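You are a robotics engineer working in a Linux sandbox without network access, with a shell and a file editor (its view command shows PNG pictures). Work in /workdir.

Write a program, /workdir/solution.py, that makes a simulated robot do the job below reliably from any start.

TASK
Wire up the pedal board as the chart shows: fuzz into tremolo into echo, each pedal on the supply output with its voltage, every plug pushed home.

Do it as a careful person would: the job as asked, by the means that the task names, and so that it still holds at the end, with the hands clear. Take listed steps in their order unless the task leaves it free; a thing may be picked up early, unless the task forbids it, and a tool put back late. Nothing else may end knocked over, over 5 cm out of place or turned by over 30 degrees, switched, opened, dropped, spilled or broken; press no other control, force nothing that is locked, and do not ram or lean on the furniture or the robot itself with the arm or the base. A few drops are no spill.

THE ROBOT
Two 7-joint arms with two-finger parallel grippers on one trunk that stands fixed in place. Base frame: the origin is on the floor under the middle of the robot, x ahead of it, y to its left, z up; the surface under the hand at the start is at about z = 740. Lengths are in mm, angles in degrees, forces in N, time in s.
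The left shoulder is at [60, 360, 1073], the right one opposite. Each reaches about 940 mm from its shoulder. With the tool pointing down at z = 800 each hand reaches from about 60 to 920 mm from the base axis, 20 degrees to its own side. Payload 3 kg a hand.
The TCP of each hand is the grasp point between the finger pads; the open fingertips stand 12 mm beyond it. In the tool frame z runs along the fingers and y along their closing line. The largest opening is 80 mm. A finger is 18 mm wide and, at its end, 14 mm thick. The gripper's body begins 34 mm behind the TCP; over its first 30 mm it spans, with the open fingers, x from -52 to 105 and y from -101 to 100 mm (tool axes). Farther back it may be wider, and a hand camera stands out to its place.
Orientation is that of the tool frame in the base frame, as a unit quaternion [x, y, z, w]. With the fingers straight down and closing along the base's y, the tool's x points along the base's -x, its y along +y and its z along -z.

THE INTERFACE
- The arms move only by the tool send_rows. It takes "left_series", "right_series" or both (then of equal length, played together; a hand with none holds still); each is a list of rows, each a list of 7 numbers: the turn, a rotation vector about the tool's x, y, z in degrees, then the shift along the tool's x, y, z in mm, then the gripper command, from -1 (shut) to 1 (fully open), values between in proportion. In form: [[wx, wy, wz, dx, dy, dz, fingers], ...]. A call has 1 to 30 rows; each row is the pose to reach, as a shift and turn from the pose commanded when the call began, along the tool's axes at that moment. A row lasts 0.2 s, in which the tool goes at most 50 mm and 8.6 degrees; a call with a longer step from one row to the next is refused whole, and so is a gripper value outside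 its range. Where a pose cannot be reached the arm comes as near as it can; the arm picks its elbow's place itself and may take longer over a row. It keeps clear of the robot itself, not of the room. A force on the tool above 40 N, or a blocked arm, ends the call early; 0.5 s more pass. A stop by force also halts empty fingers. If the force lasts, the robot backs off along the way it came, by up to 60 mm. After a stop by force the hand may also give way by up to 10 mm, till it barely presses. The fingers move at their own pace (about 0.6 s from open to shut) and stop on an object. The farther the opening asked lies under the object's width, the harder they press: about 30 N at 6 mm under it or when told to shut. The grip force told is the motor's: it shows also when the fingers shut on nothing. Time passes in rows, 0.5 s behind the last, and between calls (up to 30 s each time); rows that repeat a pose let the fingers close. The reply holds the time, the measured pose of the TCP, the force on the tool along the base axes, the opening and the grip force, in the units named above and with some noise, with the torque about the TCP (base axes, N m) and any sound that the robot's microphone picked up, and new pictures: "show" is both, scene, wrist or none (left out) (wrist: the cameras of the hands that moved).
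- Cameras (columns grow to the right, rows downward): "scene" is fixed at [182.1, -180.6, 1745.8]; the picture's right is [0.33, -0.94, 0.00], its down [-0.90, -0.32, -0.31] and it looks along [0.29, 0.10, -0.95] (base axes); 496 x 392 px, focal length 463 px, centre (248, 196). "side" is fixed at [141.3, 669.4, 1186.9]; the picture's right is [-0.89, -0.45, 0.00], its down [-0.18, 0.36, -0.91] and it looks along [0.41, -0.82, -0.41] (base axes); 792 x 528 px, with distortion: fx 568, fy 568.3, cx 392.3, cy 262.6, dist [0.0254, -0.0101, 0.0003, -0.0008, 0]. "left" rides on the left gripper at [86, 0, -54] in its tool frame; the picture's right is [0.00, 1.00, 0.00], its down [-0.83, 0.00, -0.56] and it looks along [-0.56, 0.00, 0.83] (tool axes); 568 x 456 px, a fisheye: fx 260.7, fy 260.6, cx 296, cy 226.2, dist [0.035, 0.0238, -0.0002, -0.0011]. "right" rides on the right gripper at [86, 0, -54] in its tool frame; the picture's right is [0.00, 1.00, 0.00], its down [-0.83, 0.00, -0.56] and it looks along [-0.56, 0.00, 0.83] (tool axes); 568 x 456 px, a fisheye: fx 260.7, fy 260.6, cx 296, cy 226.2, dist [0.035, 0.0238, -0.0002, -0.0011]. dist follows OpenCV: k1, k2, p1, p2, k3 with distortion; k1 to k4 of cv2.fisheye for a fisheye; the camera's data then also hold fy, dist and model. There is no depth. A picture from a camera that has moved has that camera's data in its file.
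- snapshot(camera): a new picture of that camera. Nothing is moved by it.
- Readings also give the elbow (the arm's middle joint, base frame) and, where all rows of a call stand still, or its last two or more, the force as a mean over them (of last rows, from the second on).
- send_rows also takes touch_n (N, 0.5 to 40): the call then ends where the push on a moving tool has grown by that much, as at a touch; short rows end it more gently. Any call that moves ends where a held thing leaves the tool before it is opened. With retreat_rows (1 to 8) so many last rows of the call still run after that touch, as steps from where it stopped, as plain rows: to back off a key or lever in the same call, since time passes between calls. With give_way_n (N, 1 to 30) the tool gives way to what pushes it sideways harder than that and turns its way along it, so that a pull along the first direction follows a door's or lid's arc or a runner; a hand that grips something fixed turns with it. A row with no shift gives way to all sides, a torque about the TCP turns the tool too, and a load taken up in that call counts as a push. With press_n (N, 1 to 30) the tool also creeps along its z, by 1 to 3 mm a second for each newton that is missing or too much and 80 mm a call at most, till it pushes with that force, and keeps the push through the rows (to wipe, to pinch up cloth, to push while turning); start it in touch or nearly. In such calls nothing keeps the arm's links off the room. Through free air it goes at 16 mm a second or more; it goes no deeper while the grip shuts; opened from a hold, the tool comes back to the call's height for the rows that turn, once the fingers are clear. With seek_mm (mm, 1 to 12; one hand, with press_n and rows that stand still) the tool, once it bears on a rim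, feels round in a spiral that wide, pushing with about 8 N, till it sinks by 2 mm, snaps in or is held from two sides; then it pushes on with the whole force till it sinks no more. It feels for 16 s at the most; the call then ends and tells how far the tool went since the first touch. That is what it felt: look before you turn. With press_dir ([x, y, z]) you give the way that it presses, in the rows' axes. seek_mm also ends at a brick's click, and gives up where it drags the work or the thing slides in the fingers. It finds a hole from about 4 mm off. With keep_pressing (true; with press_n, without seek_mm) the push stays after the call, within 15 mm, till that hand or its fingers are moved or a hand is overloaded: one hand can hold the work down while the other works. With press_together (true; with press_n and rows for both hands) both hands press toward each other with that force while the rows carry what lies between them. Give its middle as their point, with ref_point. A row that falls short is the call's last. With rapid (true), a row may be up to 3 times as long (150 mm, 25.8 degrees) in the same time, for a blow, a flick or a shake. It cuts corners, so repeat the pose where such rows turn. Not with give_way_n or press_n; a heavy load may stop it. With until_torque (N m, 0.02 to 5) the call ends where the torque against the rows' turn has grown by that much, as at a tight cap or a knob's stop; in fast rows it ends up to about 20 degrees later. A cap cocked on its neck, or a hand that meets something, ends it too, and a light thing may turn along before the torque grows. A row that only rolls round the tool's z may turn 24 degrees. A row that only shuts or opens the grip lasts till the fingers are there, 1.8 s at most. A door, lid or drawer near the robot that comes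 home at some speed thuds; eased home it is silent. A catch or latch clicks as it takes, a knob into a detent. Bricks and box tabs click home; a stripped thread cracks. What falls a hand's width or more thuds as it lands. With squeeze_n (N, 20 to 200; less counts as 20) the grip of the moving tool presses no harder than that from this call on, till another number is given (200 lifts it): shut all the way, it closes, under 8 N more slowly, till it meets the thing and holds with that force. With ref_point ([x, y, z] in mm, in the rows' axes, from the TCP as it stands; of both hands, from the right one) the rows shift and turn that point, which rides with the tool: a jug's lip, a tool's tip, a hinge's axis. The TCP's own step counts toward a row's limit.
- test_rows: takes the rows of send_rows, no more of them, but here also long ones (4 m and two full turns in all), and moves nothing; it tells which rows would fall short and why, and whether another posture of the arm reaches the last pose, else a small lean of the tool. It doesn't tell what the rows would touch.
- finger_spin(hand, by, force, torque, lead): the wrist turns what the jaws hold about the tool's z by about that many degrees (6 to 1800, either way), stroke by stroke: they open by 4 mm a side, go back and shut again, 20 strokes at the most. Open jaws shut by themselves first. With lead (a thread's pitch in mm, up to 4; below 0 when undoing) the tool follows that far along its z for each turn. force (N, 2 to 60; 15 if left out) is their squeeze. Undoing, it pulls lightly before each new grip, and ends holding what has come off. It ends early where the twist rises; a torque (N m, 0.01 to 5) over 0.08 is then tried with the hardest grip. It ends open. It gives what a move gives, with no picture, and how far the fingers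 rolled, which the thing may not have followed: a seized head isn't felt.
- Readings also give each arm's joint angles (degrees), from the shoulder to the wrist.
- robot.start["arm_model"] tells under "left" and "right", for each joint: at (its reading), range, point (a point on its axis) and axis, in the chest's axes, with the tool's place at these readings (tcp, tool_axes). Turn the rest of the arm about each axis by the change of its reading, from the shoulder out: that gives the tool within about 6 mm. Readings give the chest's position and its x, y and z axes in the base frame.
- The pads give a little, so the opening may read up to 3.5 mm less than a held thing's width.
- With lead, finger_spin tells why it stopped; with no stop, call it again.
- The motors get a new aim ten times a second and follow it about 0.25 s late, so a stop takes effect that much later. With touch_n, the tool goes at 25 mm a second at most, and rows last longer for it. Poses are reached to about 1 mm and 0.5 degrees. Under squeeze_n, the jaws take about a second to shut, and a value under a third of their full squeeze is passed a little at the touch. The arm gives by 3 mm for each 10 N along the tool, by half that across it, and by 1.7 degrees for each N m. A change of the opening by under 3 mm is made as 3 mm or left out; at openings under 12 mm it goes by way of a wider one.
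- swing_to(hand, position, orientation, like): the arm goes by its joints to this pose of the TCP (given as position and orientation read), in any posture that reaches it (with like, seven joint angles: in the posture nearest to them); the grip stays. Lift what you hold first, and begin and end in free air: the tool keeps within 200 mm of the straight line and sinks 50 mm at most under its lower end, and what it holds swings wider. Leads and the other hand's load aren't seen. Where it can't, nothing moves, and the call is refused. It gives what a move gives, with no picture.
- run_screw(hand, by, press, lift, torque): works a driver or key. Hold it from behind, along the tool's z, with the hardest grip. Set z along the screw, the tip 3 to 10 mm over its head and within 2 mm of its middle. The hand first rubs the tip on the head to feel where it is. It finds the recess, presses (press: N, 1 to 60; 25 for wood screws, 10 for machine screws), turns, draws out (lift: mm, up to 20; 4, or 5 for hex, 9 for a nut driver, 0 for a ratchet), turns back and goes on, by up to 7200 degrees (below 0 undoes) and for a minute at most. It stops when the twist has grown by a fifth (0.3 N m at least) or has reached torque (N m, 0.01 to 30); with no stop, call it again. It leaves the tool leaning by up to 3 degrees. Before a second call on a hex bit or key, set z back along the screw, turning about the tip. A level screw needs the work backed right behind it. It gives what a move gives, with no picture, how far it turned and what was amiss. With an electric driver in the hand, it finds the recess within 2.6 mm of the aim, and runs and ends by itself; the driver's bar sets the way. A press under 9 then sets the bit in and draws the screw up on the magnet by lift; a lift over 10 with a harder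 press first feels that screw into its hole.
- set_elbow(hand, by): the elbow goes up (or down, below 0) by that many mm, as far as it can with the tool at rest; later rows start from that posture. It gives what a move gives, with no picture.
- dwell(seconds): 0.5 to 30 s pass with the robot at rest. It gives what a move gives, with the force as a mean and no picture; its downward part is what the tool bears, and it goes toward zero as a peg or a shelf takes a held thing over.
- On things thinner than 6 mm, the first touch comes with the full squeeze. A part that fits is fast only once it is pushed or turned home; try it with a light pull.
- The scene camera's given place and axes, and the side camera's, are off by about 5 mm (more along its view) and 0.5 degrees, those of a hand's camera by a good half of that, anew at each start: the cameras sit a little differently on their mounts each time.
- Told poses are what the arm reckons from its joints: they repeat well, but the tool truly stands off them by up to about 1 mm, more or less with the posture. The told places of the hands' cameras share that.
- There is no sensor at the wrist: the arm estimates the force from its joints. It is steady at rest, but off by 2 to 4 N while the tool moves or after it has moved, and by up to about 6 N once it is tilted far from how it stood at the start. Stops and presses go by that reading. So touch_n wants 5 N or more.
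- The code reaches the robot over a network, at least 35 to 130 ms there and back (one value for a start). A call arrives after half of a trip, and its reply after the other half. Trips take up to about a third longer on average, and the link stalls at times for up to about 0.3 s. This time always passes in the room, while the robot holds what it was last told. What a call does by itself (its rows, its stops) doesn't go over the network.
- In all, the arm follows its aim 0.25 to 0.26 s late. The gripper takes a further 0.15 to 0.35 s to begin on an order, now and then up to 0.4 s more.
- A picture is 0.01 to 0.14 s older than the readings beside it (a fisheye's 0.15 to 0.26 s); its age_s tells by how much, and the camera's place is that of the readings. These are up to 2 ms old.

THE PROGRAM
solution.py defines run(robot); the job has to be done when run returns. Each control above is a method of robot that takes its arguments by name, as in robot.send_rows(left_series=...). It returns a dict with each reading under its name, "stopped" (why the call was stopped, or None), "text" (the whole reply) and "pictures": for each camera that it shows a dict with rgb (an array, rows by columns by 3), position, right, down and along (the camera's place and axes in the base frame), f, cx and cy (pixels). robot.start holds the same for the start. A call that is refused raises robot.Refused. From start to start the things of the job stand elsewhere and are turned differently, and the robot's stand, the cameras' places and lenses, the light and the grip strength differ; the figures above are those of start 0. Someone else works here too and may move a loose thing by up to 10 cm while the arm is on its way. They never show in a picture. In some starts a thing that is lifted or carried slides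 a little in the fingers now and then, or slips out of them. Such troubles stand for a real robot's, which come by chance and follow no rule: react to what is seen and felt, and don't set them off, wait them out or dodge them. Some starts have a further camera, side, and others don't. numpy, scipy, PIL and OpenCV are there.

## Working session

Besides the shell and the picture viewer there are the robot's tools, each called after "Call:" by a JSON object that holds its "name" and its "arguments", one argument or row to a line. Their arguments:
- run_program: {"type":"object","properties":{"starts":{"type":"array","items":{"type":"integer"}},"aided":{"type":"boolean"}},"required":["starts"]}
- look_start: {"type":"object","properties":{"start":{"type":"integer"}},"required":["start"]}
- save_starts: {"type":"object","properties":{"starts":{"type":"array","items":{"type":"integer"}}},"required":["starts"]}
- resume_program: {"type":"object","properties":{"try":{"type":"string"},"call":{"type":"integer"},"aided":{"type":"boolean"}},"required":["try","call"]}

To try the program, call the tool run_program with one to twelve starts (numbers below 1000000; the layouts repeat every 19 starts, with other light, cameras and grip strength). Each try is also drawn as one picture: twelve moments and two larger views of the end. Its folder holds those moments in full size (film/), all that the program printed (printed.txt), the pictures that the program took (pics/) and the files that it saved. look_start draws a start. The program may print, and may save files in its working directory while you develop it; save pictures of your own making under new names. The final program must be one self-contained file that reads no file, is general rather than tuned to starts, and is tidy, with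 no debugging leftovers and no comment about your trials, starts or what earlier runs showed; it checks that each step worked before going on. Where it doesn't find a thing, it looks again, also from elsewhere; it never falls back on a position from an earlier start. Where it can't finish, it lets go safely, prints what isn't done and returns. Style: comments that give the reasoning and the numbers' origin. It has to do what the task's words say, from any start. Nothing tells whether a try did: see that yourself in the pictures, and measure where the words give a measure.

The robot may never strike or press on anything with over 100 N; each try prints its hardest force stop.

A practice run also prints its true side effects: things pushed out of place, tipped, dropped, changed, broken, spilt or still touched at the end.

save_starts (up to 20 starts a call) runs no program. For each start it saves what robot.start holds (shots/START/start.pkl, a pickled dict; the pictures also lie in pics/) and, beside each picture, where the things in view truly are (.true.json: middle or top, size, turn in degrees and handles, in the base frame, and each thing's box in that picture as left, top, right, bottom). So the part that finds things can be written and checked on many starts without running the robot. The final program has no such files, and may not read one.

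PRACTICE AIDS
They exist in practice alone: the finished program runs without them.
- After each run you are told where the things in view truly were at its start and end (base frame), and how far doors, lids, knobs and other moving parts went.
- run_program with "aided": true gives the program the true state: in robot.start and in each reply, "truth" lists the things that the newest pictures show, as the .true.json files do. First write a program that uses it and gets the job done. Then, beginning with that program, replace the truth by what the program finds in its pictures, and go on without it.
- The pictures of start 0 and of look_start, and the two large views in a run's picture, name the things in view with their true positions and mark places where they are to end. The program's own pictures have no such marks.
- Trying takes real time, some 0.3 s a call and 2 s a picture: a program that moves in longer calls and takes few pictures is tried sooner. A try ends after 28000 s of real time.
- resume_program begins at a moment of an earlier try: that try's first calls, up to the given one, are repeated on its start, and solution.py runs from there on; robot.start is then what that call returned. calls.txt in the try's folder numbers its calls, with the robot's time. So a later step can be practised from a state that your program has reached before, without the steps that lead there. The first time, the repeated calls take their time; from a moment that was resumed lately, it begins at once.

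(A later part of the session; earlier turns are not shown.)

View /workdir/view/a.png

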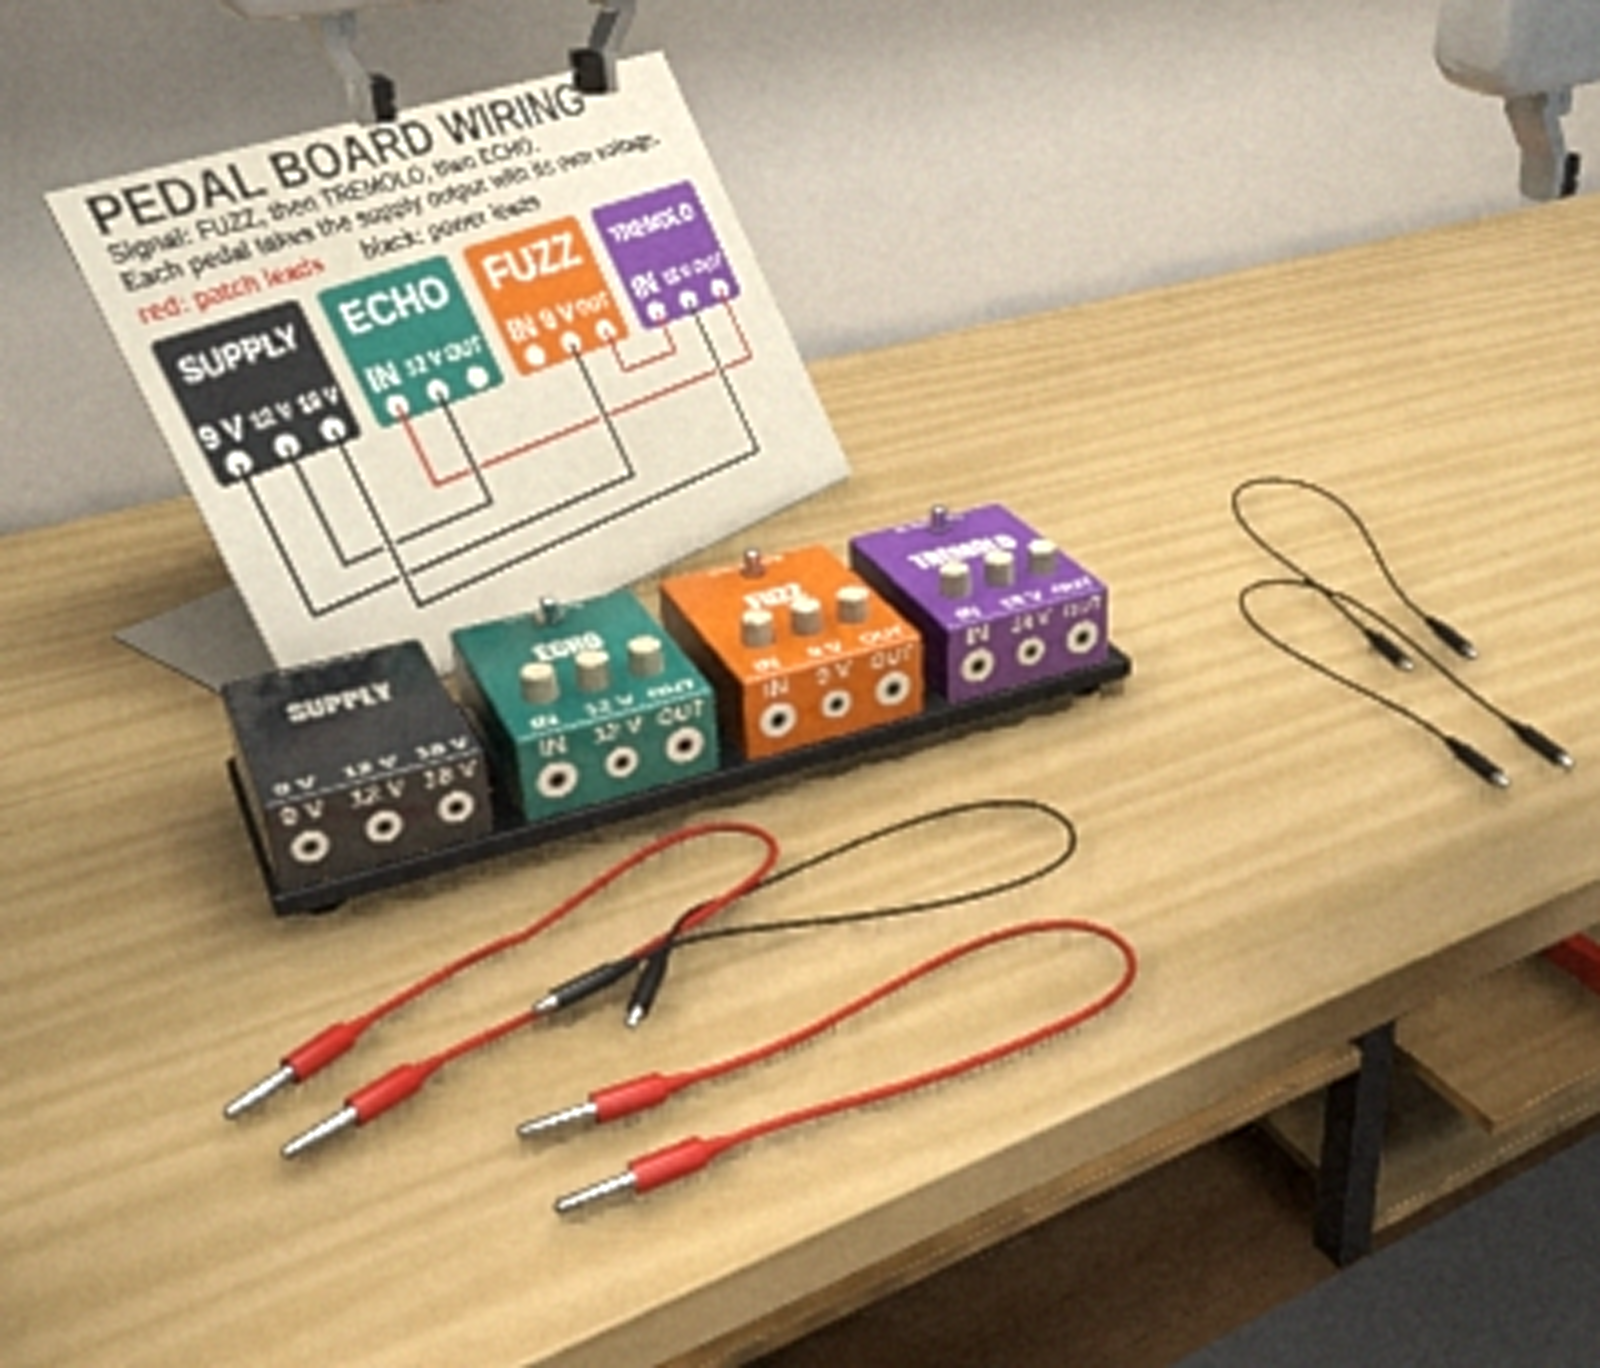

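```bash
cd /workdir && grep -l wiring shots/*/pics/*.true.json | wc -l; python3 -c "
import json,glob
for i in range(19):
    o=set()
    for f in glob.glob(f'shots/{i}/pics/*.true.json'):
        for t in json.load(open(f))['things']:
            if 'lead' not in t['name'] and 'plug' not in t['name']: o.add((t['name'],tuple(t['centre']),t['yaw']))
    print(i,o)
"; python3 -c "
import cv2,numpy as np
ims=[]
for i in range(19):
    im=cv2.imread(f'shots/{i}/pics/000_side.png')
    im=cv2.resize(im,(495,330),interpolation=cv2.INTER_AREA)
    cv2.putText(im,str(i),(5,25),0,0.9,(0,255,0),2)
    ims.append(im)
ims.append(ims[0]*0)
cv2.imwrite('view/a.png',np.vstack([np.hstack(ims[r*4:r*4+4]) for r in range(5)]))
"
```

```text
4
0 {('pedal board', (612.0, -6.0, 780.0), -86.0)}
1 {('pedal board', (732.0, -139.0, 780.0), -96.0)}
2 {('pedal board', (740.0, -92.0, 780.0), -82.0)}
3 {('pedal board', (695.0, 23.0, 780.0), -95.0)}
4 {('pedal board', (632.0, -35.0, 780.0), -84.0)}
5 {('pedal board', (670.0, -38.0, 780.0), -89.0)}
6 {('wiring chart', (846.0, 48.0, 873.0), -95.0)}
7 {('pedal board', (678.0, -56.0, 780.0), -90.0)}
8 {('pedal board', (612.0, -79.0, 780.0), -89.0)}
9 {('pedal board', (708.0, -160.0, 780.0), -86.0)}
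10 {('pedal board', (732.0, -18.0, 780.0), -81.0)}
11 {('pedal board', (636.0, -70.0, 780.0), -88.0)}
12 {('pedal board', (577.0, -78.0, 780.0), -85.0)}
13 {('pedal board', (613.0, -107.0, 780.0), -94.0)}
14 {('pedal board', (714.0, 57.0, 780.0), -88.0)}
15 {('pedal board', (716.0, 4.0, 780.0), -93.0)}
16 {('pedal board', (635.0, 87.0, 780.0), -95.0)}
17 {('pedal board', (698.0, -59.0, 780.0), -94.0)}
18 {('pedal board', (568.0, 81.0, 780.0), -92.0)}
```

View /workdir/view/a.png

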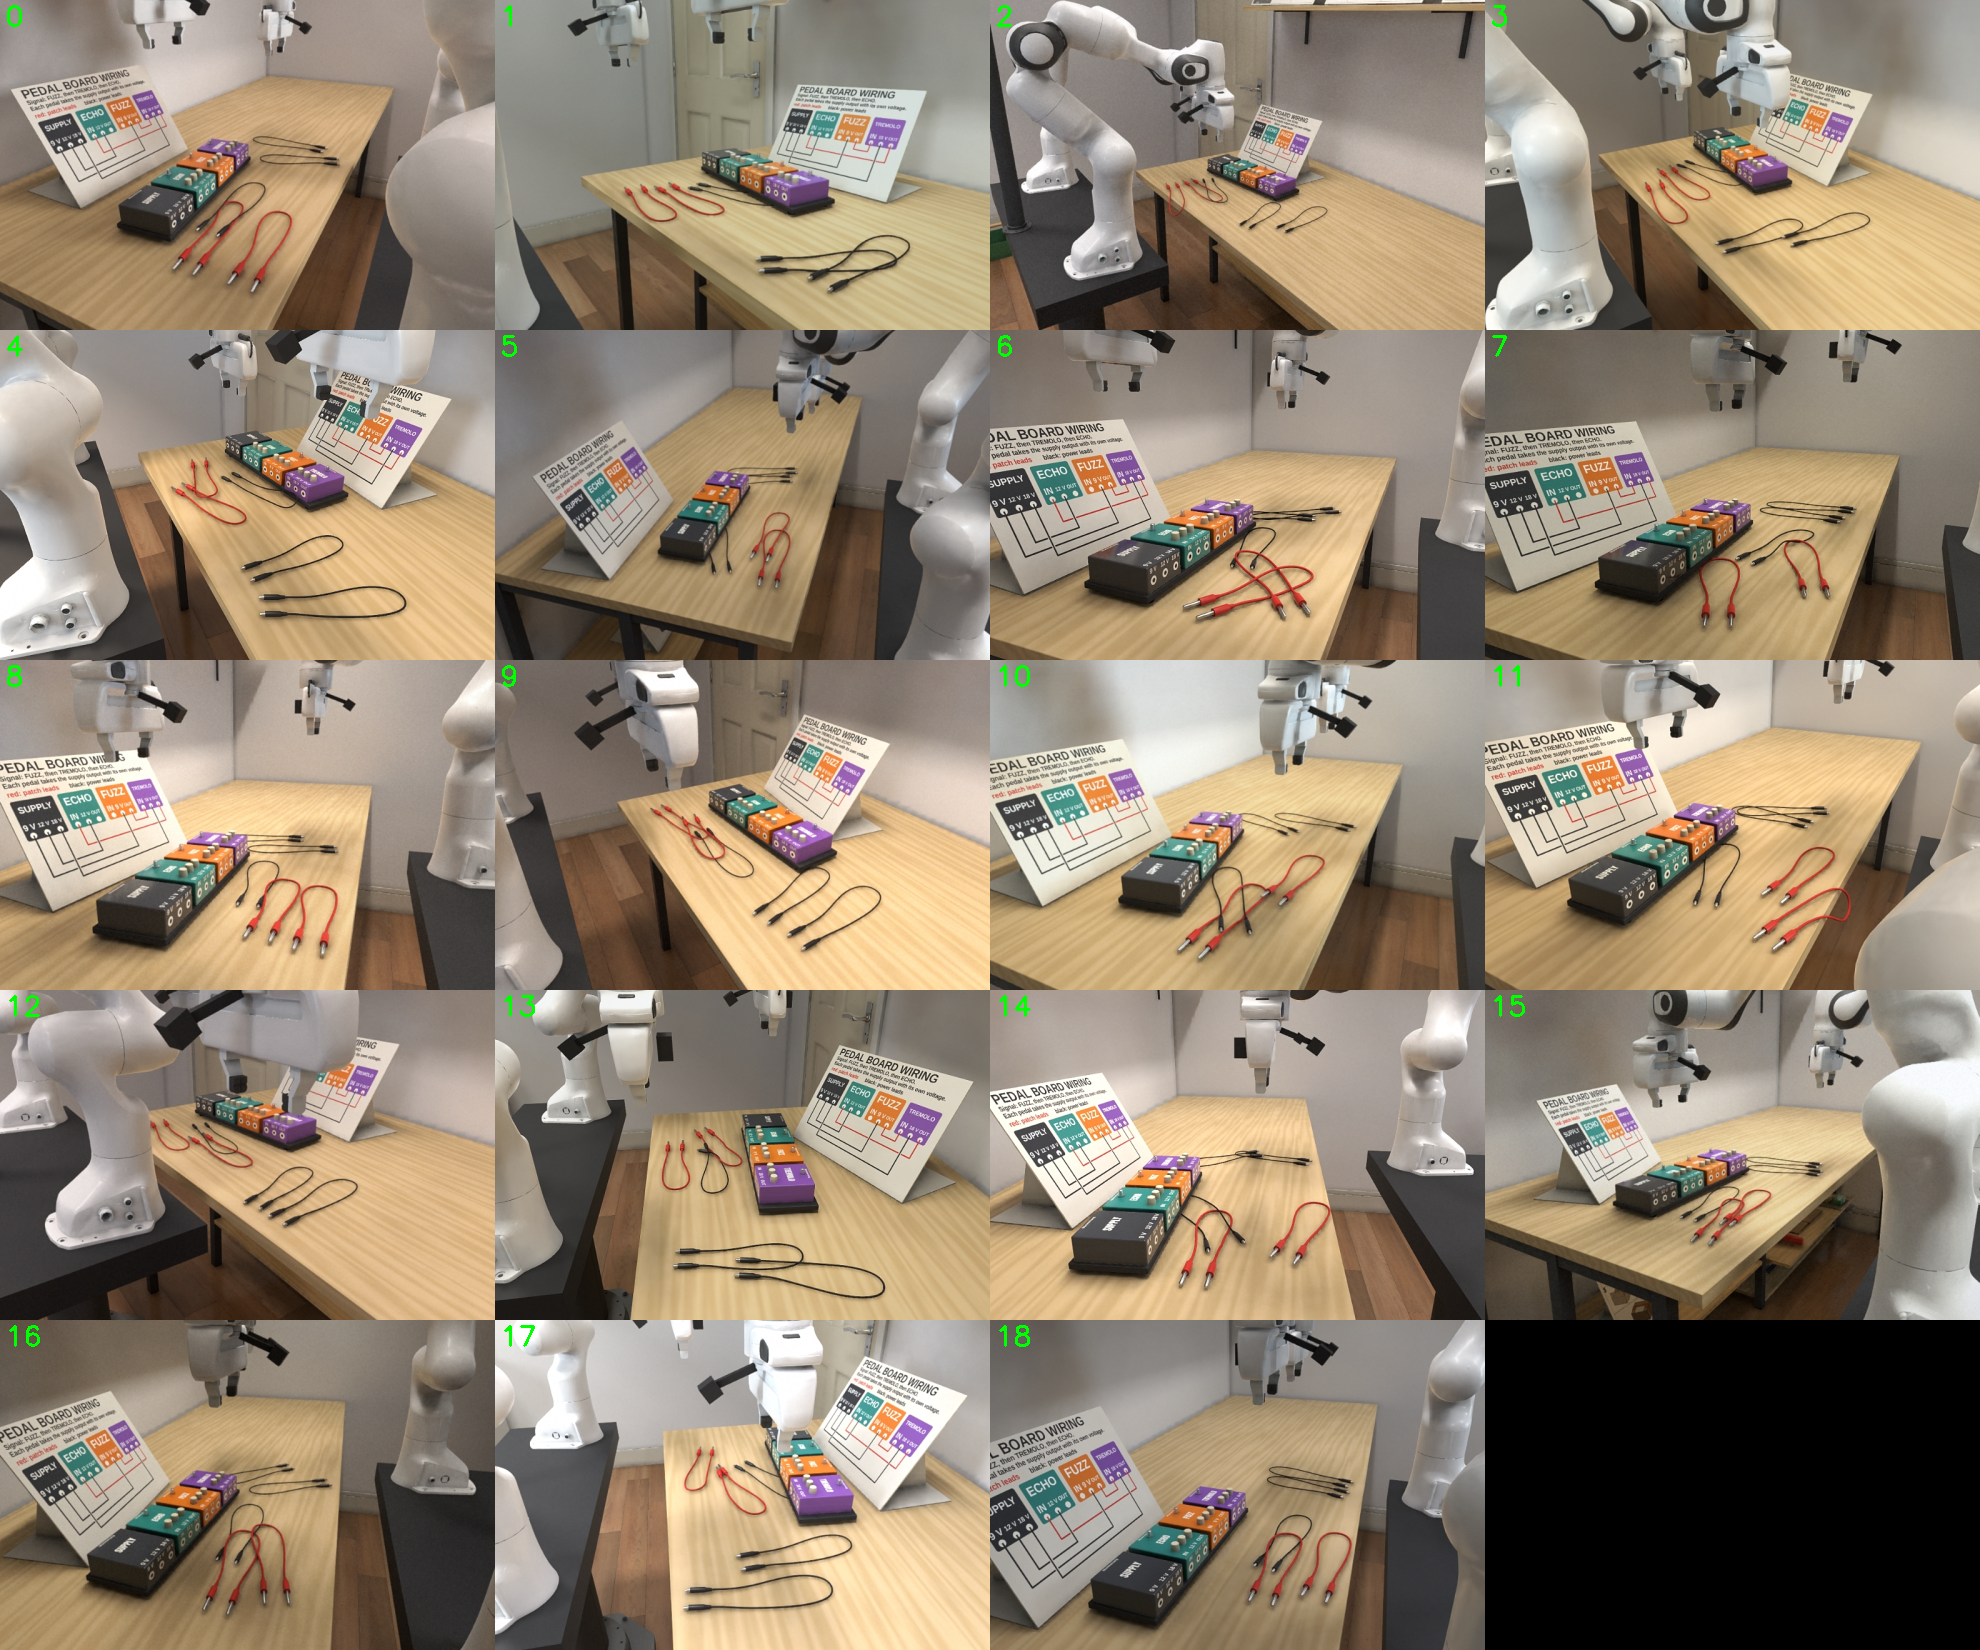

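```bash
mkdir -p /workdir/dev && cd /workdir/dev && cat > xlib.py <<'E'
import numpy as np, cv2, pickle, time
from scipy.spatial.transform import Rotation as Rot

def tool_axes(yaw, lean=0.0):
    """yaw: heading of the tool's -x; lean: fingers tilt towards that heading."""
    return (Rot.from_euler('z', yaw, degrees=True) * Rot.from_euler('y', 180 - lean, degrees=True)).as_matrix()

class X:
    def __init__(s, robot):
        s.robot = robot; s.r = robot.start; s.grip = {h: min(1, s.r[h + '_opening'] / 40 - 1) for h in ('left', 'right')}
        s.log = []; s.n = 0
    def take(s, r, tag=''):
        s.r = dict(s.r); s.r.update(r)
        if r.get('pictures'):
            s.log.append((tag, {k: v for k, v in s.r.items() if k != 'arm_model'}))
        return r
    def save(s):
        pickle.dump(s.log, open('log.pkl', 'wb'))
    def pose(s, h):
        return np.array(s.r[h + '_position'], float), Rot.from_quat(s.r[h + '_orientation']).as_matrix()
    def say(s, h, tag):
        r = s.r
        print(tag, 't', r['clock'], 'p', r[h + '_position'], 'F', r[h + '_wrist_force'], 'T', r[h + '_ft_torque'], 'open', r[h + '_opening'], r[h + '_grasp_force'], 'stop', r.get('stopped'), 'snd', [l for l in r['text'].split('\n') if ':' not in l or l.split(':')[0] not in r], flush=True)
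    def move(s, h, p=None, R=None, grip=None, step=45, turn=8, hold=0, tag='', **kw):
        p0, R0 = s.pose(h)
        p = p0 if p is None else np.array(p, float); R = R0 if R is None else R
        if grip is not None: s.grip[h] = grip
        while True:
            p0, R0 = s.pose(h)
            d = R0.T @ (p - p0); w = Rot.from_matrix(R0.T @ R).as_rotvec(degrees=True)
            n = int(max(1, np.ceil(np.linalg.norm(d) / step), np.ceil(np.linalg.norm(w) / turn)))
            rows = [list(w * k / n) + list(d * k / n) + [s.grip[h]] for k in range(1, n + 1)]
            rows += [rows[-1]] * hold
            last = len(rows) <= 30
            k2 = dict(kw)
            if not last: k2.pop('show', None)
            r = s.take(s.robot.send_rows(**{h + '_series': [[float(v) for v in q] for q in rows[:30]]}, **k2), tag)
            if last or r['stopped']: break
        s.say(h, tag)
        return r
    def snap(s, cam, tag=''):
        return s.take(s.robot.snapshot(camera=cam), tag)
E
cat > e1.py <<'E'
def run(robot):
    x = X(robot)
    B = [t for t in robot.start['truth'] if t['name'] == 'pedal board'][0]
    c = np.array(B['centre']); yaw = B['yaw'] + 90
    f = np.array([np.cos(np.radians(yaw)), np.sin(np.radians(yaw)), 0]); l = np.array([-f[1], f[0], 0])
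    def P(a, b, z): return np.array([c[0], c[1], 0]) + a * f + b * l + [0, 0, z]
    t = time.time()
    r = x.move('left', P(-150, 100, 950), tool_axes(yaw), tag='a', show='wrist')
    print(r['text']); print(list(r))
    for b in (160, 55, -55):
        x.move('left', P(-110, b, 810), tool_axes(yaw), tag='v', show='wrist')
    x.move('left', P(-130, 0, 850), tool_axes(yaw + 30), tag='v', show='wrist')
    x.move('left', P(-130, 100, 850), tool_axes(yaw - 30), tag='v', show='wrist')
    x.move('left', P(-130, 100, 850), tool_axes(yaw, 20), tag='v', show='wrist')
    x.move('left', P(-130, 100, 900), tool_axes(yaw, -30), tag='v', show='wrist')
    x.move('left', P(-30, 50, 900), tool_axes(yaw, -34), tag='v', show='wrist')
    x.move('left', P(-130, 100, 900), tool_axes(yaw, 0), tag='v', grip=-1, hold=4, show='wrist')
    x.snap('side', 'side')
    print('real', time.time() - t)
    x.save()
E
cat xlib.py e1.py > ../solution.py
```

```text
(no output)
```

Call:
{"name": "run_program", "arguments": {
  "starts": [0],
  "aided": true
}}

```text
start 0: the program ran to its end; ended at 17 s after 11 calls; force stops 0; side effects: none; picture: runs/002_start0/film.png
truly, at the start (base frame, mm): red patch lead middle [476.0, 98.0, 743.0]; red patch plug middle [442.0, 233.0, 746.0], turned -175.0 degrees; red patch plug middle [482.0, 237.0, 746.0], turned -175.0 degrees; red patch lead middle [364.0, 89.0, 744.0]; red patch plug middle [332.0, 224.0, 746.0], turned -176.0 degrees; red patch plug middle [373.0, 226.0, 747.0], turned 180.0 degrees; black power lead middle [540.0, -428.0, 742.0]; black power plug middle [402.0, -443.0, 745.0], turned -96.0 degrees; black power plug middle [406.0, -403.0, 745.0], turned -96.0 degrees; black power lead middle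 [462.0, -304.0, 742.0]; black power plug middle [347.0, -363.0, 745.0], turned -74.0 degrees; black power plug middle [336.0, -325.0, 745.0], turned -74.0 degrees; black power lead middle [481.0, -11.0, 744.0]; black power plug middle [459.0, 125.0, 745.0], turned 177.0 degrees; black power plug middle [508.0, 126.0, 745.0], turned 177.0 degrees; pedal board middle [612.0, -6.0, 780.0], turned -86.0 degrees
truly, at the end (base frame, mm): red patch lead middle [476.0, 98.0, 743.0]; red patch plug middle [442.0, 233.0, 746.0], turned -175.0 degrees; red patch plug middle [482.0, 237.0, 746.0], turned -175.0 degrees; red patch lead middle [364.0, 89.0, 744.0]; red patch plug middle [332.0, 224.0, 746.0], turned -176.0 degrees; red patch plug middle [373.0, 226.0, 747.0], turned 180.0 degrees; black power lead middle [540.0, -428.0, 742.0]; black power plug middle [402.0, -443.0, 745.0], turned -96.0 degrees; black power plug middle [406.0, -403.0, 745.0], turned -96.0 degrees; black power lead middle [462.0, -304.0, 742.0]; black power plug middle [347.0, -363.0, 745.0], turned -74.0 degrees; black power plug middle [336.0, -325.0, 745.0], turned -74.0 degrees; black power lead middle [481.0, -11.0, 744.0]; black power plug middle [459.0, 125.0, 745.0], turned 177.0 degrees; black power plug middle [508.0, 126.0, 745.0], turned 177.0 degrees; pedal board middle [612.0, -6.0, 780.0], turned -86.0 degrees
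a t 1.9 p [455.1, 83.3, 949.8] F [0.3, -1.2, 0.9] T [-0.05, 0.14, 0.2] open 80.0 0.1 stop None snd []
clock: 1.9
left_position: [455.1, 83.3, 949.8]
left_orientation: [-0.033, 0.999, -0.001, 0.001]
left_wrist_force: [0.3, -1.2, 0.9]
left_ft_torque: [-0.05, 0.14, 0.2]
left_opening: 80.0
left_grasp_force: 0.1
left_joint angles: [28.7, -0.8, 6.4, 139.4, 0.1, 41.3, 38.8]
left_elbow: [123.0, 315.1, 1390.1]
right_position: [565.0, -399.7, 1052.2]
right_orientation: [0.0, 1.0, 0.0, 0.0]
right_wrist_force: [0.3, 0.4, 1.6]
right_ft_torque: [0.0, 0.06, -0.17]
right_opening: 80.0
right_grasp_force: 0.1
right_joint angles: [-5.7, -5.7, 1.2, 128.2, 0.1, 57.5, -4.6]
right_elbow: [110.3, -363.0, 1396.0]
left joints allow a turn about the tool's z of: [240.0, -80.0]
chest position: [0.1, -0.2, 1073.0]
chest axes: [[1.0, 0.0001, -0.0001], [-0.0001, 1.0, 0.0001], [0.0001, -0.0001, 1.0]]
['stopped', 'text', 'clock', 'left_position', 'left_orientation', 'left_wrist_force', 'left_ft_torque', 'left_opening', 'left_grasp_force', 'left_joint angles', 'left_elbow', 'right_position', 'right_orientation', 'right_wrist_force', 'right_ft_torque', 'right_opening', 'right_grasp_force', 'right_joint angles', 'right_elbow', "left joints allow a turn about the tool's z of", 'chest position', 'chest axes', 'truth', 'pictures']
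v t 3.3 p [491.2, 145.8, 810.7] F [0.4, -1.1, -0.6] T [0.02, 0.18, 0.02] open 80.0 0.1 stop None snd []
v t 4.6 p [498.1, 41.3, 809.5] F [-0.6, 0.2, 0.7] T [0.01, -0.11, -0.17] open 80.0 0.0 stop None snd []
v t 5.8 p [506.0, -68.0, 809.2] F [0.7, 0.7, -1.3] T [-0.16, 0.01, 0.17] open 80.0 0.0 stop None snd []
v t 7.2 p [481.9, -15.6, 851.2] F [-0.1, -1.4, 0.5] T [0.23, 0.2, 0.1] open 80.0 0.1 stop None snd []
v t 9.7 p [475.7, 85.2, 849.5] F [0.0, -0.7, 0.4] T [0.06, -0.02, 0.01] open 80.0 0.0 stop None snd []
v t 11.3 p [475.5, 84.4, 850.4] F [0.1, 0.4, -0.7] T [-0.18, 0.18, 0.08] open 80.0 0.1 stop None snd []
v t 13.4 p [475.5, 84.6, 900.4] F [1.1, 0.7, 0.2] T [-0.13, -0.04, 0.12] open 80.0 0.1 stop None snd []
v t 14.6 p [578.5, 42.4, 899.1] F [0.3, -0.4, 0.4] T [0.07, 0.05, 0.09] open 80.0 0.1 stop None snd []
v t 17.1 p [475.4, 83.8, 900.2] F [0.0, -0.9, 0.1] T [0.18, 0.05, 0.11] open 0.0 23.6 stop None snd []
real 16.131042003631592
```

```bash
cd /workdir && ls runs runs/002_start0 runs/002_start0/pics | head -60; cat runs/002_start0/calls.txt | cut -c1-200; python3 -c "
import pickle,cv2,numpy as np
L=pickle.load(open('runs/002_start0/log.pkl','rb'))
ims=[r['pictures']['left']['rgb'][:,:,::-1] for t,r in L if 'left' in r['pictures']]
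cv2.imwrite('view/a.png',np.vstack([np.hstack(ims[1+i*3:4+i*3]) for i in range(3)]))
"
```

```text
runs:
002_start0

runs/002_start0:
calls.txt
film
film.png
log.pkl
pics
printed.txt
solution.py

runs/002_start0/pics:
000_left.json
000_left.png
000_right.json
000_right.png
000_scene.json
000_scene.png
000_side.json
000_side.png
001_left.json
001_left.png
002_left.json
002_left.png
003_left.json
003_left.png
004_left.json
004_left.png
006_left.json
006_left.png
007_left.json
007_left.png
008_left.json
008_left.png
010_left.json
010_left.png
011_left.json
011_left.png
012_left.json
012_left.png
014_side.json
014_side.png
1 1.9 s send_rows
2 3.3 s send_rows
3 4.6 s send_rows
4 5.8 s send_rows
5 7.2 s send_rows
6 9.7 s send_rows
7 11.3 s send_rows
8 13.4 s send_rows
9 14.6 s send_rows
10 17.1 s send_rows
11 17.2 s snapshot
```

View /workdir/view/a.png

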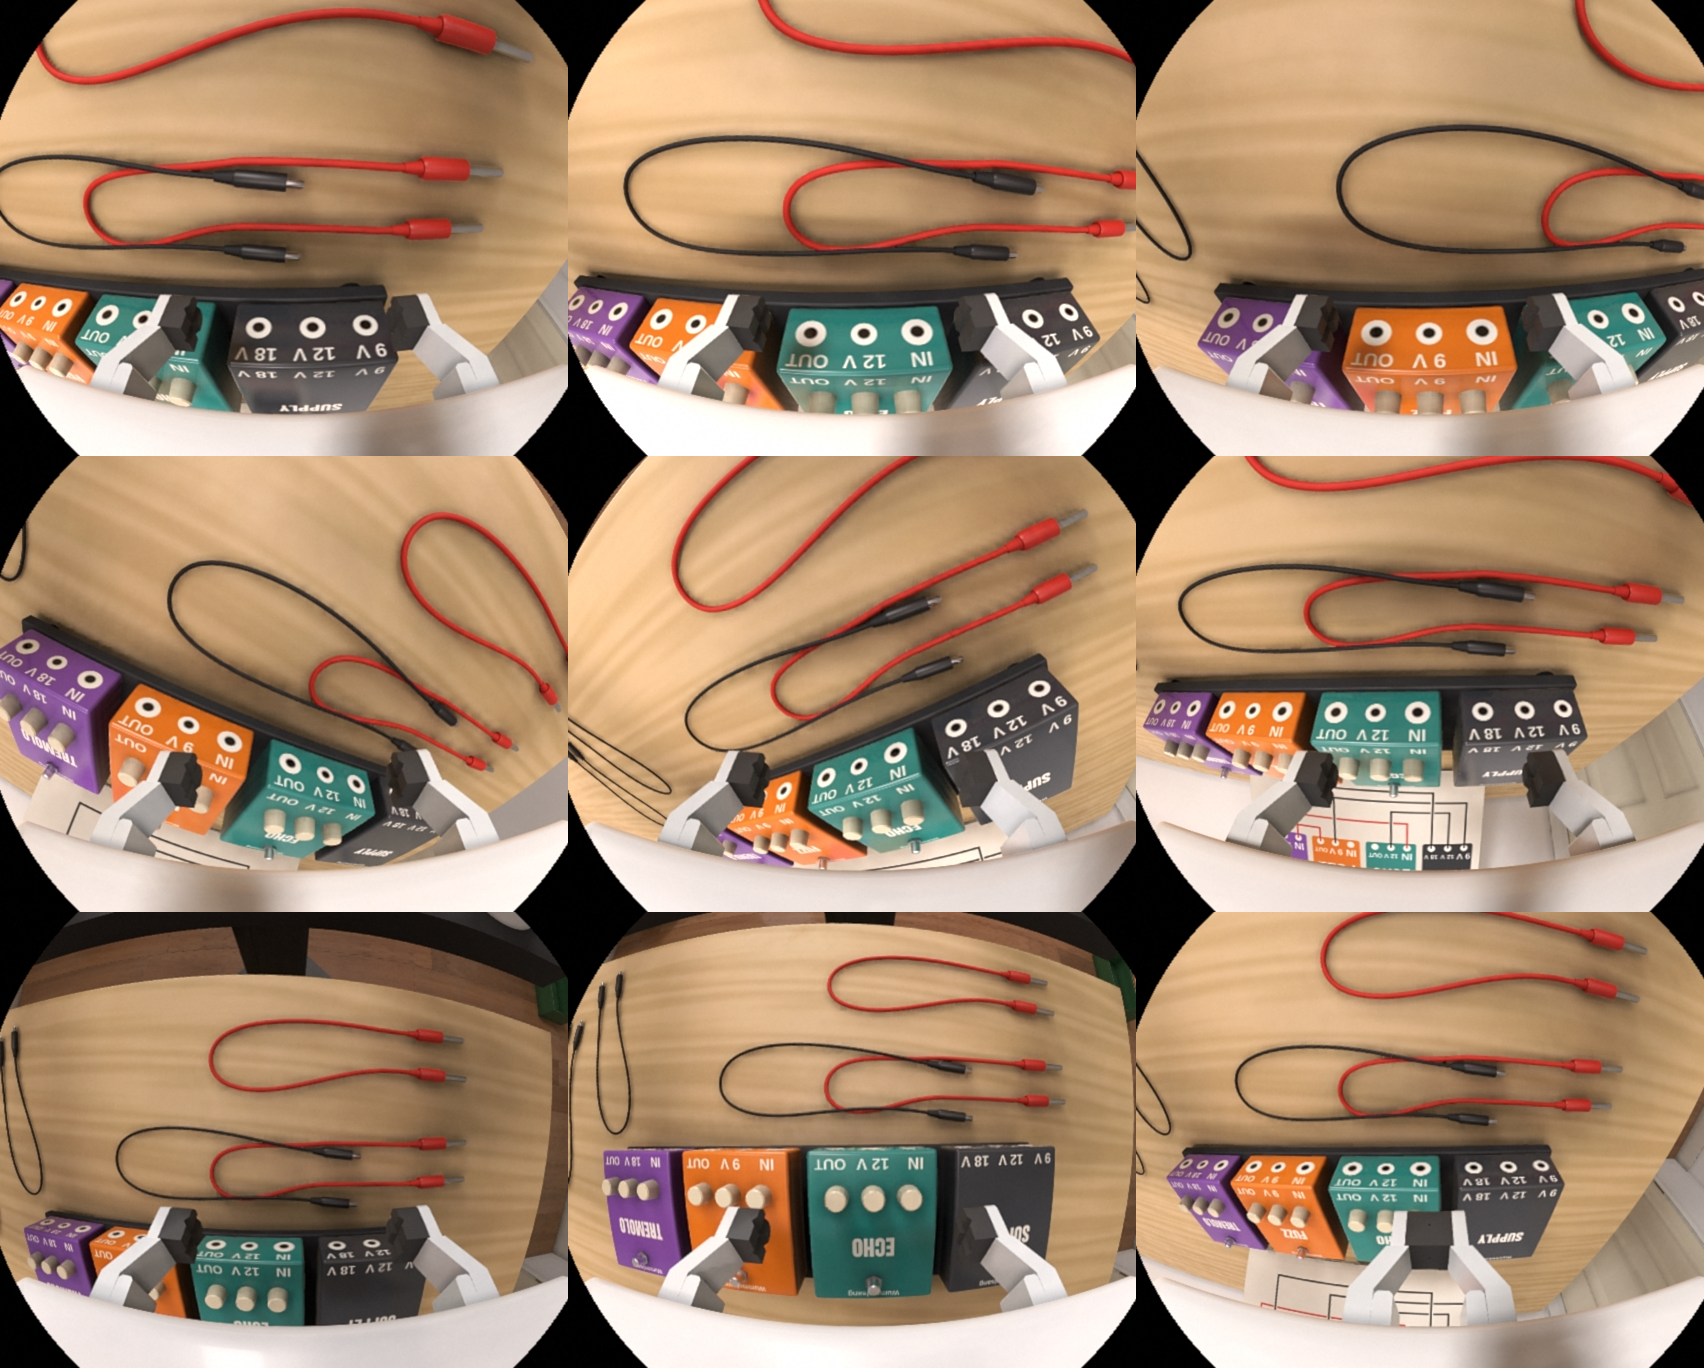

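```bash
cd /workdir/dev && cat > cam.py <<'E'
import numpy as np, cv2, pickle
from scipy.spatial.transform import Rotation as Rot
def axes(p): return np.array([p['right'],p['down'],p['along']],float)
def project(p,X,A=None,pos=None):
    A=axes(p) if A is None else A; pos=np.array(p['position']) if pos is None else pos
    q=(np.asarray(X,float)-pos)@A.T
    fy=p.get('fy',p['f'])
    if p.get('model')=='fisheye':
        r=np.hypot(q[...,0],q[...,1])+1e-9; t=np.arctan2(r,q[...,2]); k=p['dist']; t2=t*t
        s=t*(1+t2*(k[0]+t2*(k[1]+t2*(k[2]+t2*k[3]))))/r
        return np.stack([p['cx']+p['f']*s*q[...,0],p['cy']+fy*s*q[...,1]],-1)
    x=q[...,0]/q[...,2]; y=q[...,1]/q[...,2]
    if 'dist' in p:
        k1,k2,p1,p2,k3=p['dist']; r2=x*x+y*y; s=1+r2*(k1+r2*(k2+r2*k3))
        x,y=x*s+2*p1*x*y+p2*(r2+2*x*x), y*s+p1*(r2+2*y*y)+2*p2*x*y
    return np.stack([p['cx']+p['f']*x,p['cy']+fy*y],-1)
def rings(rgb):
    g=rgb.min(2).astype(np.float32)
    out=[]
    m=(g>170).astype(np.uint8)
    cs,hi=cv2.findContours(m,cv2.RETR_CCOMP,cv2.CHAIN_APPROX_NONE)
    for c,h in zip(cs,hi[0]):
        if h[3]<0 and h[2]>=0 and len(c)>=15:
            a=cv2.contourArea(c)
            (cx,cy),(w,hh),_=cv2.fitEllipse(c)
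            if 40<a<1500 and abs(a/(np.pi*w*hh/4)-1)<0.05:
                k=cs[h[2]]; M=cv2.moments(k)
                if M['m00']>0 and np.hypot(M['m10']/M['m00']-cx,M['m01']/M['m00']-cy)<1.5 and min(w,hh)>7: out.append((cx,cy,w,hh))
    return np.array(out)
E
cat > ba1.py <<'E'
from cam import *
from scipy.optimize import least_squares
L=pickle.load(open('../runs/002_start0/log.pkl','rb'))
V=[(r['pictures']['left'],r) for t,r in L if 'left' in r['pictures']]
def Bd(a,b,z,c=(612,-6),yaw=4.):
    y=np.radians(yaw); return np.array([c[0]+a*np.cos(y)-b*np.sin(y),c[1]+a*np.sin(y)+b*np.cos(y),z])
J0=np.array([Bd(-58,159-106*i+30-30*k,778) for i in range(4) for k in range(3)])
obs=[]
for vi,(p,r) in enumerate(V):
    d=rings(p['rgb'])
    if not len(d): continue
    u=project(p,J0)
    for q in d:
        e=np.linalg.norm(u-q[:2],axis=1); j=e.argmin()
        if e[j]<14 and max(q[2:])>13: obs.append((vi,j,q))
print(len(obs))
def res(v):
    J=v[:36].reshape(12,3); out=[]
    for vi,j,q in obs:
        p=V[vi][0]; A=axes(p)
        pos=np.array(p['position'])+v[36:39]@A; A=Rot.from_rotvec(v[39:42],degrees=True).as_matrix()@A
        out+=list(project(p,J[j],A,pos)-q[:2])
    return np.r_[out,v[36:39]*0.02,v[39:42]*0.1]
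s=least_squares(res,np.r_[J0.ravel(),np.zeros(6)],loss='soft_l1',f_scale=0.3)
print(np.round(s.x[36:],2),np.median(abs(s.fun)),s.fun.std())
J=s.x[:36].reshape(12,3)
y=np.radians(4); Rm=np.array([[np.cos(y),np.sin(y),0],[-np.sin(y),np.cos(y),0],[0,0,1]])
print(np.round((J-[612,-6,0])@Rm.T,2),np.bincount([o[1] for o in obs]))
pickle.dump(s.x,open('ba1.pkl','wb'))
for p,r in V[:3]:
    R=Rot.from_quat(r['left_orientation']).as_matrix()
    print(np.round(R.T@(np.array(p['position'])-r['left_position']),2),np.round(axes(p)@R,4).tolist())
E
python3 ba1.py
```

```text
45
[ 8.08 -6.21 -1.08  1.31  1.39 -0.85] 0.4015053371237087 1.5125280165863724
[[ -74.15  183.57  777.37]
 [ -62.12  171.67  773.91]
 [ -61.88  139.76  774.5 ]
 [ -63.4    90.28  775.92]
 [ -63.74   58.64  776.52]
 [ -65.25   27.61  777.48]
 [ -65.61  -21.73  777.88]
 [ -66.41  -52.95  778.74]
 [ -69.77  -80.09  781.93]
 [ -71.86 -126.48  783.93]
 [ -66.8  -170.12  782.01]
 [ -62.32 -192.86  775.97]] [0 1 4 7 5 7 7 5 5 3 1]
[ 86.4   -0.3  -53.77] [[0.0022, 1.0, 0.0004], [-0.8266, 0.0021, -0.5628], [-0.5628, 0.001, 0.8266]]
[ 86.46  -0.3  -53.51] [[0.0008, 1.0, 0.0019], [-0.8264, 0.0017, -0.5631], [-0.563, -0.0011, 0.8264]]
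[ 86.33  -0.32 -53.31] [[0.0017, 0.9999, 0.0014], [-0.8265, 0.0022, -0.5628], [-0.563, -0.0001, 0.8265]]
```

```bash
cd /workdir/dev && sed -i 's/J0=np.array.*/J0=np.array([Bd(-58,165-110*i+32-32*k,778) for i in range(4) for k in range(3)])/' ba1.py && python3 ba1.py
```

```text
57
[ 7.25 -6.77 -1.3   1.19  1.27 -0.62] 0.42987153697335145 1.725395498366033
[[ -62.72  206.05  772.92]
 [ -62.8   172.85  773.38]
 [ -63.24  139.67  773.79]
 [ -64.41   90.29  775.58]
 [ -64.52   58.8   776.17]
 [ -65.82   27.42  777.07]
 [ -65.77  -21.88  777.39]
 [ -66.27  -53.27  778.34]
 [ -69.51  -80.7   781.38]
 [ -71.39 -127.23  783.42]
 [ -68.73 -166.54  783.  ]
 [ -63.95 -191.37  774.74]] [5 5 5 8 6 7 7 5 5 3 1]
[ 86.4   -0.3  -53.77] [[0.0022, 1.0, 0.0004], [-0.8266, 0.0021, -0.5628], [-0.5628, 0.001, 0.8266]]
[ 86.46  -0.3  -53.51] [[0.0008, 1.0, 0.0019], [-0.8264, 0.0017, -0.5631], [-0.563, -0.0011, 0.8264]]
[ 86.33  -0.32 -53.31] [[0.0017, 0.9999, 0.0014], [-0.8265, 0.0022, -0.5628], [-0.563, -0.0001, 0.8265]]
```

```bash
cd /workdir/dev && cat > e1.py <<'E'
def run(robot):
    x = X(robot)
    B = [t for t in robot.start['truth'] if t['name'] == 'pedal board'][0]
    c = np.array(B['centre']); yaw = B['yaw'] + 90
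    f = np.array([np.cos(np.radians(yaw)), np.sin(np.radians(yaw)), 0]); l = np.array([-f[1], f[0], 0])
    def P(a, b, z): return np.array([c[0], c[1], 0]) + a * f + b * l + [0, 0, z]
    for h, s in (('left', 1), ('right', -1)):
        p0, R0 = x.pose(h)
        k = dict(tag='v', show='wrist', hold=3)
        x.move(h, P(-150, 100 * s, 950), tool_axes(yaw), **k)
        for b in (170, 57, -57, -170):
            x.move(h, P(-110, b * s, 810), tool_axes(yaw), **k)
        x.move(h, P(-130, 0, 850), tool_axes(yaw + 30), **k)
        x.move(h, P(-130, 100 * s, 850), tool_axes(yaw - 30), **k)
        x.move(h, P(-130, 100 * s, 850), tool_axes(yaw, 20), **k)
        x.move(h, P(-130, 100 * s, 900), tool_axes(yaw, -30), **k)
        x.move(h, P(-130, 0, 900), tool_axes(yaw + 70 * s, 0), **k)
        x.move(h, P(-30, 50 * s, 900), tool_axes(yaw, -34), **k)
        x.move(h, P(-130, 100 * s, 900), tool_axes(yaw, 0), grip=-1, **k)
        x.move(h, [450, 400 * s, 1000], R0, grip=1)
    x.save()
E
cat xlib.py e1.py > ../solution.py
```

```text
(no output)
```

Call:
{"name": "run_program", "arguments": {
  "starts": [0],
  "aided": true
}}

```text
start 0: the program ran to its end; ended at 61 s after 26 calls; force stops 0; side effects: none; picture: runs/003_start0/film.png
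truly, at the start (base frame, mm): red patch lead middle [476.0, 98.0, 743.0]; red patch plug middle [442.0, 233.0, 746.0], turned -175.0 degrees; red patch plug middle [482.0, 237.0, 746.0], turned -175.0 degrees; red patch lead middle [364.0, 89.0, 744.0]; red patch plug middle [332.0, 224.0, 746.0], turned -176.0 degrees; red patch plug middle [373.0, 226.0, 747.0], turned 180.0 degrees; black power lead middle [540.0, -428.0, 742.0]; black power plug middle [402.0, -443.0, 745.0], turned -96.0 degrees; black power plug middle [406.0, -403.0, 745.0], turned -96.0 degrees; black power lead middle [462.0, -304.0, 742.0]; black power plug middle [347.0, -363.0, 745.0], turned -74.0 degrees; black power plug middle [336.0, -325.0, 745.0], turned -74.0 degrees; black power lead middle [481.0, -11.0, 744.0]; black power plug middle [459.0, 125.0, 745.0], turned 177.0 degrees; black power plug middle [508.0, 126.0, 745.0], turned 177.0 degrees; pedal board middle [612.0, -6.0, 780.0], turned -86.0 degrees
truly, at the end (base frame, mm): red patch lead middle [476.0, 98.0, 743.0]; red patch plug middle [442.0, 233.0, 746.0], turned -175.0 degrees; red patch plug middle [482.0, 237.0, 746.0], turned -175.0 degrees; red patch lead middle [364.0, 89.0, 744.0]; red patch plug middle [332.0, 224.0, 746.0], turned -176.0 degrees; red patch plug middle [373.0, 226.0, 747.0], turned 180.0 degrees; black power lead middle [540.0, -428.0, 742.0]; black power plug middle [402.0, -443.0, 745.0], turned -96.0 degrees; black power plug middle [406.0, -403.0, 745.0], turned -96.0 degrees; black power lead middle [462.0, -304.0, 742.0]; black power plug middle [347.0, -363.0, 745.0], turned -74.0 degrees; black power plug middle [336.0, -325.0, 745.0], turned -74.0 degrees; black power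 lead middle [481.0, -11.0, 744.0]; black power plug middle [459.0, 125.0, 745.0], turned 177.0 degrees; black power plug middle [508.0, 126.0, 745.0], turned 177.0 degrees
9.8] F [0.6, 0.7, -0.7] T [-0.08, -0.05, 0.13] open 80.0 0.1 stop None snd []
v t 8.1 p [506.6, -70.4, 810.7] F [-0.2, -1.1, 1.3] T [0.03, 0.11, 0.25] open 80.0 0.0 stop None snd []
v t 9.9 p [513.3, -182.9, 809.9] F [-0.7, -1.1, 0.7] T [0.13, 0.0, 0.1] open 80.0 0.0 stop None snd []
v t 11.9 p [482.3, -15.6, 850.2] F [1.2, 0.1, -0.4] T [0.02, 0.18, -0.02] open 80.0 0.0 stop None snd []
v t 14.7 p [475.2, 85.0, 849.8] F [0.5, -0.4, 0.4] T [-0.04, 0.09, 0.02] open 80.0 0.0 stop None snd []
v t 16.9 p [475.1, 84.2, 850.8] F [1.1, -0.4, -0.3] T [0.01, 0.24, 0.19] open 80.0 0.0 stop None snd []
v t 19.6 p [475.3, 84.9, 899.5] F [0.2, -0.7, -0.6] T [0.11, -0.25, -0.08] open 80.0 0.2 stop None snd []
v t 22.8 p [482.6, -15.5, 899.7] F [0.0, 0.1, 0.2] T [-0.1, 0.18, 0.21] open 80.0 0.0 stop None snd []
v t 26.0 p [578.5, 42.6, 900.1] F [-1.6, -2.0, 0.9] T [0.2, -0.39, 0.12] open 80.0 0.1 stop None snd []
v t 28.2 p [475.3, 84.8, 899.9] F [0.4, -0.2, -0.1] T [-0.15, 0.11, 0.12] open 0.0 21.0 stop None snd []
 t 30.4 p [450.5, 398.6, 1001.5] F [0.3, -0.7, -0.8] T [0.03, 0.01, 0.18] open 79.7 0.0 stop None snd []
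v t 33.2 p [469.1, -115.6, 949.8] F [-0.5, 0.6, 0.4] T [0.02, -0.11, -0.09] open 80.0 0.0 stop None snd []
v t 35.3 p [515.0, -183.1, 810.0] F [-0.1, -0.1, 0.2] T [-0.04, 0.12, -0.14] open 80.0 0.1 stop None snd []
v t 37.1 p [506.0, -69.9, 809.5] F [-0.1, 0.7, 0.8] T [-0.1, -0.22, 0.01] open 80.0 0.0 stop None snd []
v t 38.9 p [497.3, 43.0, 810.6] F [0.5, 0.6, -0.1] T [-0.14, -0.08, -0.06] open 80.0 0.0 stop None snd []
v t 40.7 p [491.0, 155.6, 809.9] F [-0.8, 0.6, -1.0] T [0.03, -0.13, 0.06] open 80.0 0.2 stop None snd []
v t 42.7 p [482.4, -15.4, 849.2] F [-0.6, 1.2, -0.2] T [-0.01, 0.07, -0.17] open 80.0 0.0 stop None snd []
v t 45.6 p [489.2, -114.6, 849.5] F [0.0, 1.0, 0.6] T [0.05, 0.3, -0.06] open 80.0 0.2 stop None snd []
v t 47.8 p [489.3, -115.4, 850.3] F [0.4, 0.2, 1.0] T [-0.17, 0.17, 0.18] open 80.0 0.1 stop None snd []
v t 50.4 p [489.3, -114.0, 900.6] F [-0.4, -0.4, 0.8] T [0.02, 0.32, -0.27] open 80.0 0.0 stop None snd []
v t 53.7 p [482.5, -15.8, 899.6] F [0.2, -0.5, 0.6] T [-0.01, -0.01, -0.13] open 80.0 0.0 stop None snd []
v t 56.9 p [585.2, -57.9, 899.9] F [0.3, 0.2, 0.7] T [-0.07, 0.23, -0.09] open 80.0 0.1 stop None snd []
v t 59.1 p [489.2, -115.0, 900.1] F [-0.2, 2.2, 2.2] T [-0.19, 0.03, -0.06] open 0.0 23.1 stop None snd []
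 t 61.1 p [447.9, -399.5, 1000.4] F [0.2, 0.7, 0.1] T [-0.13, 0.28, 0.03] open 79.7 0.0 stop None snd []
```

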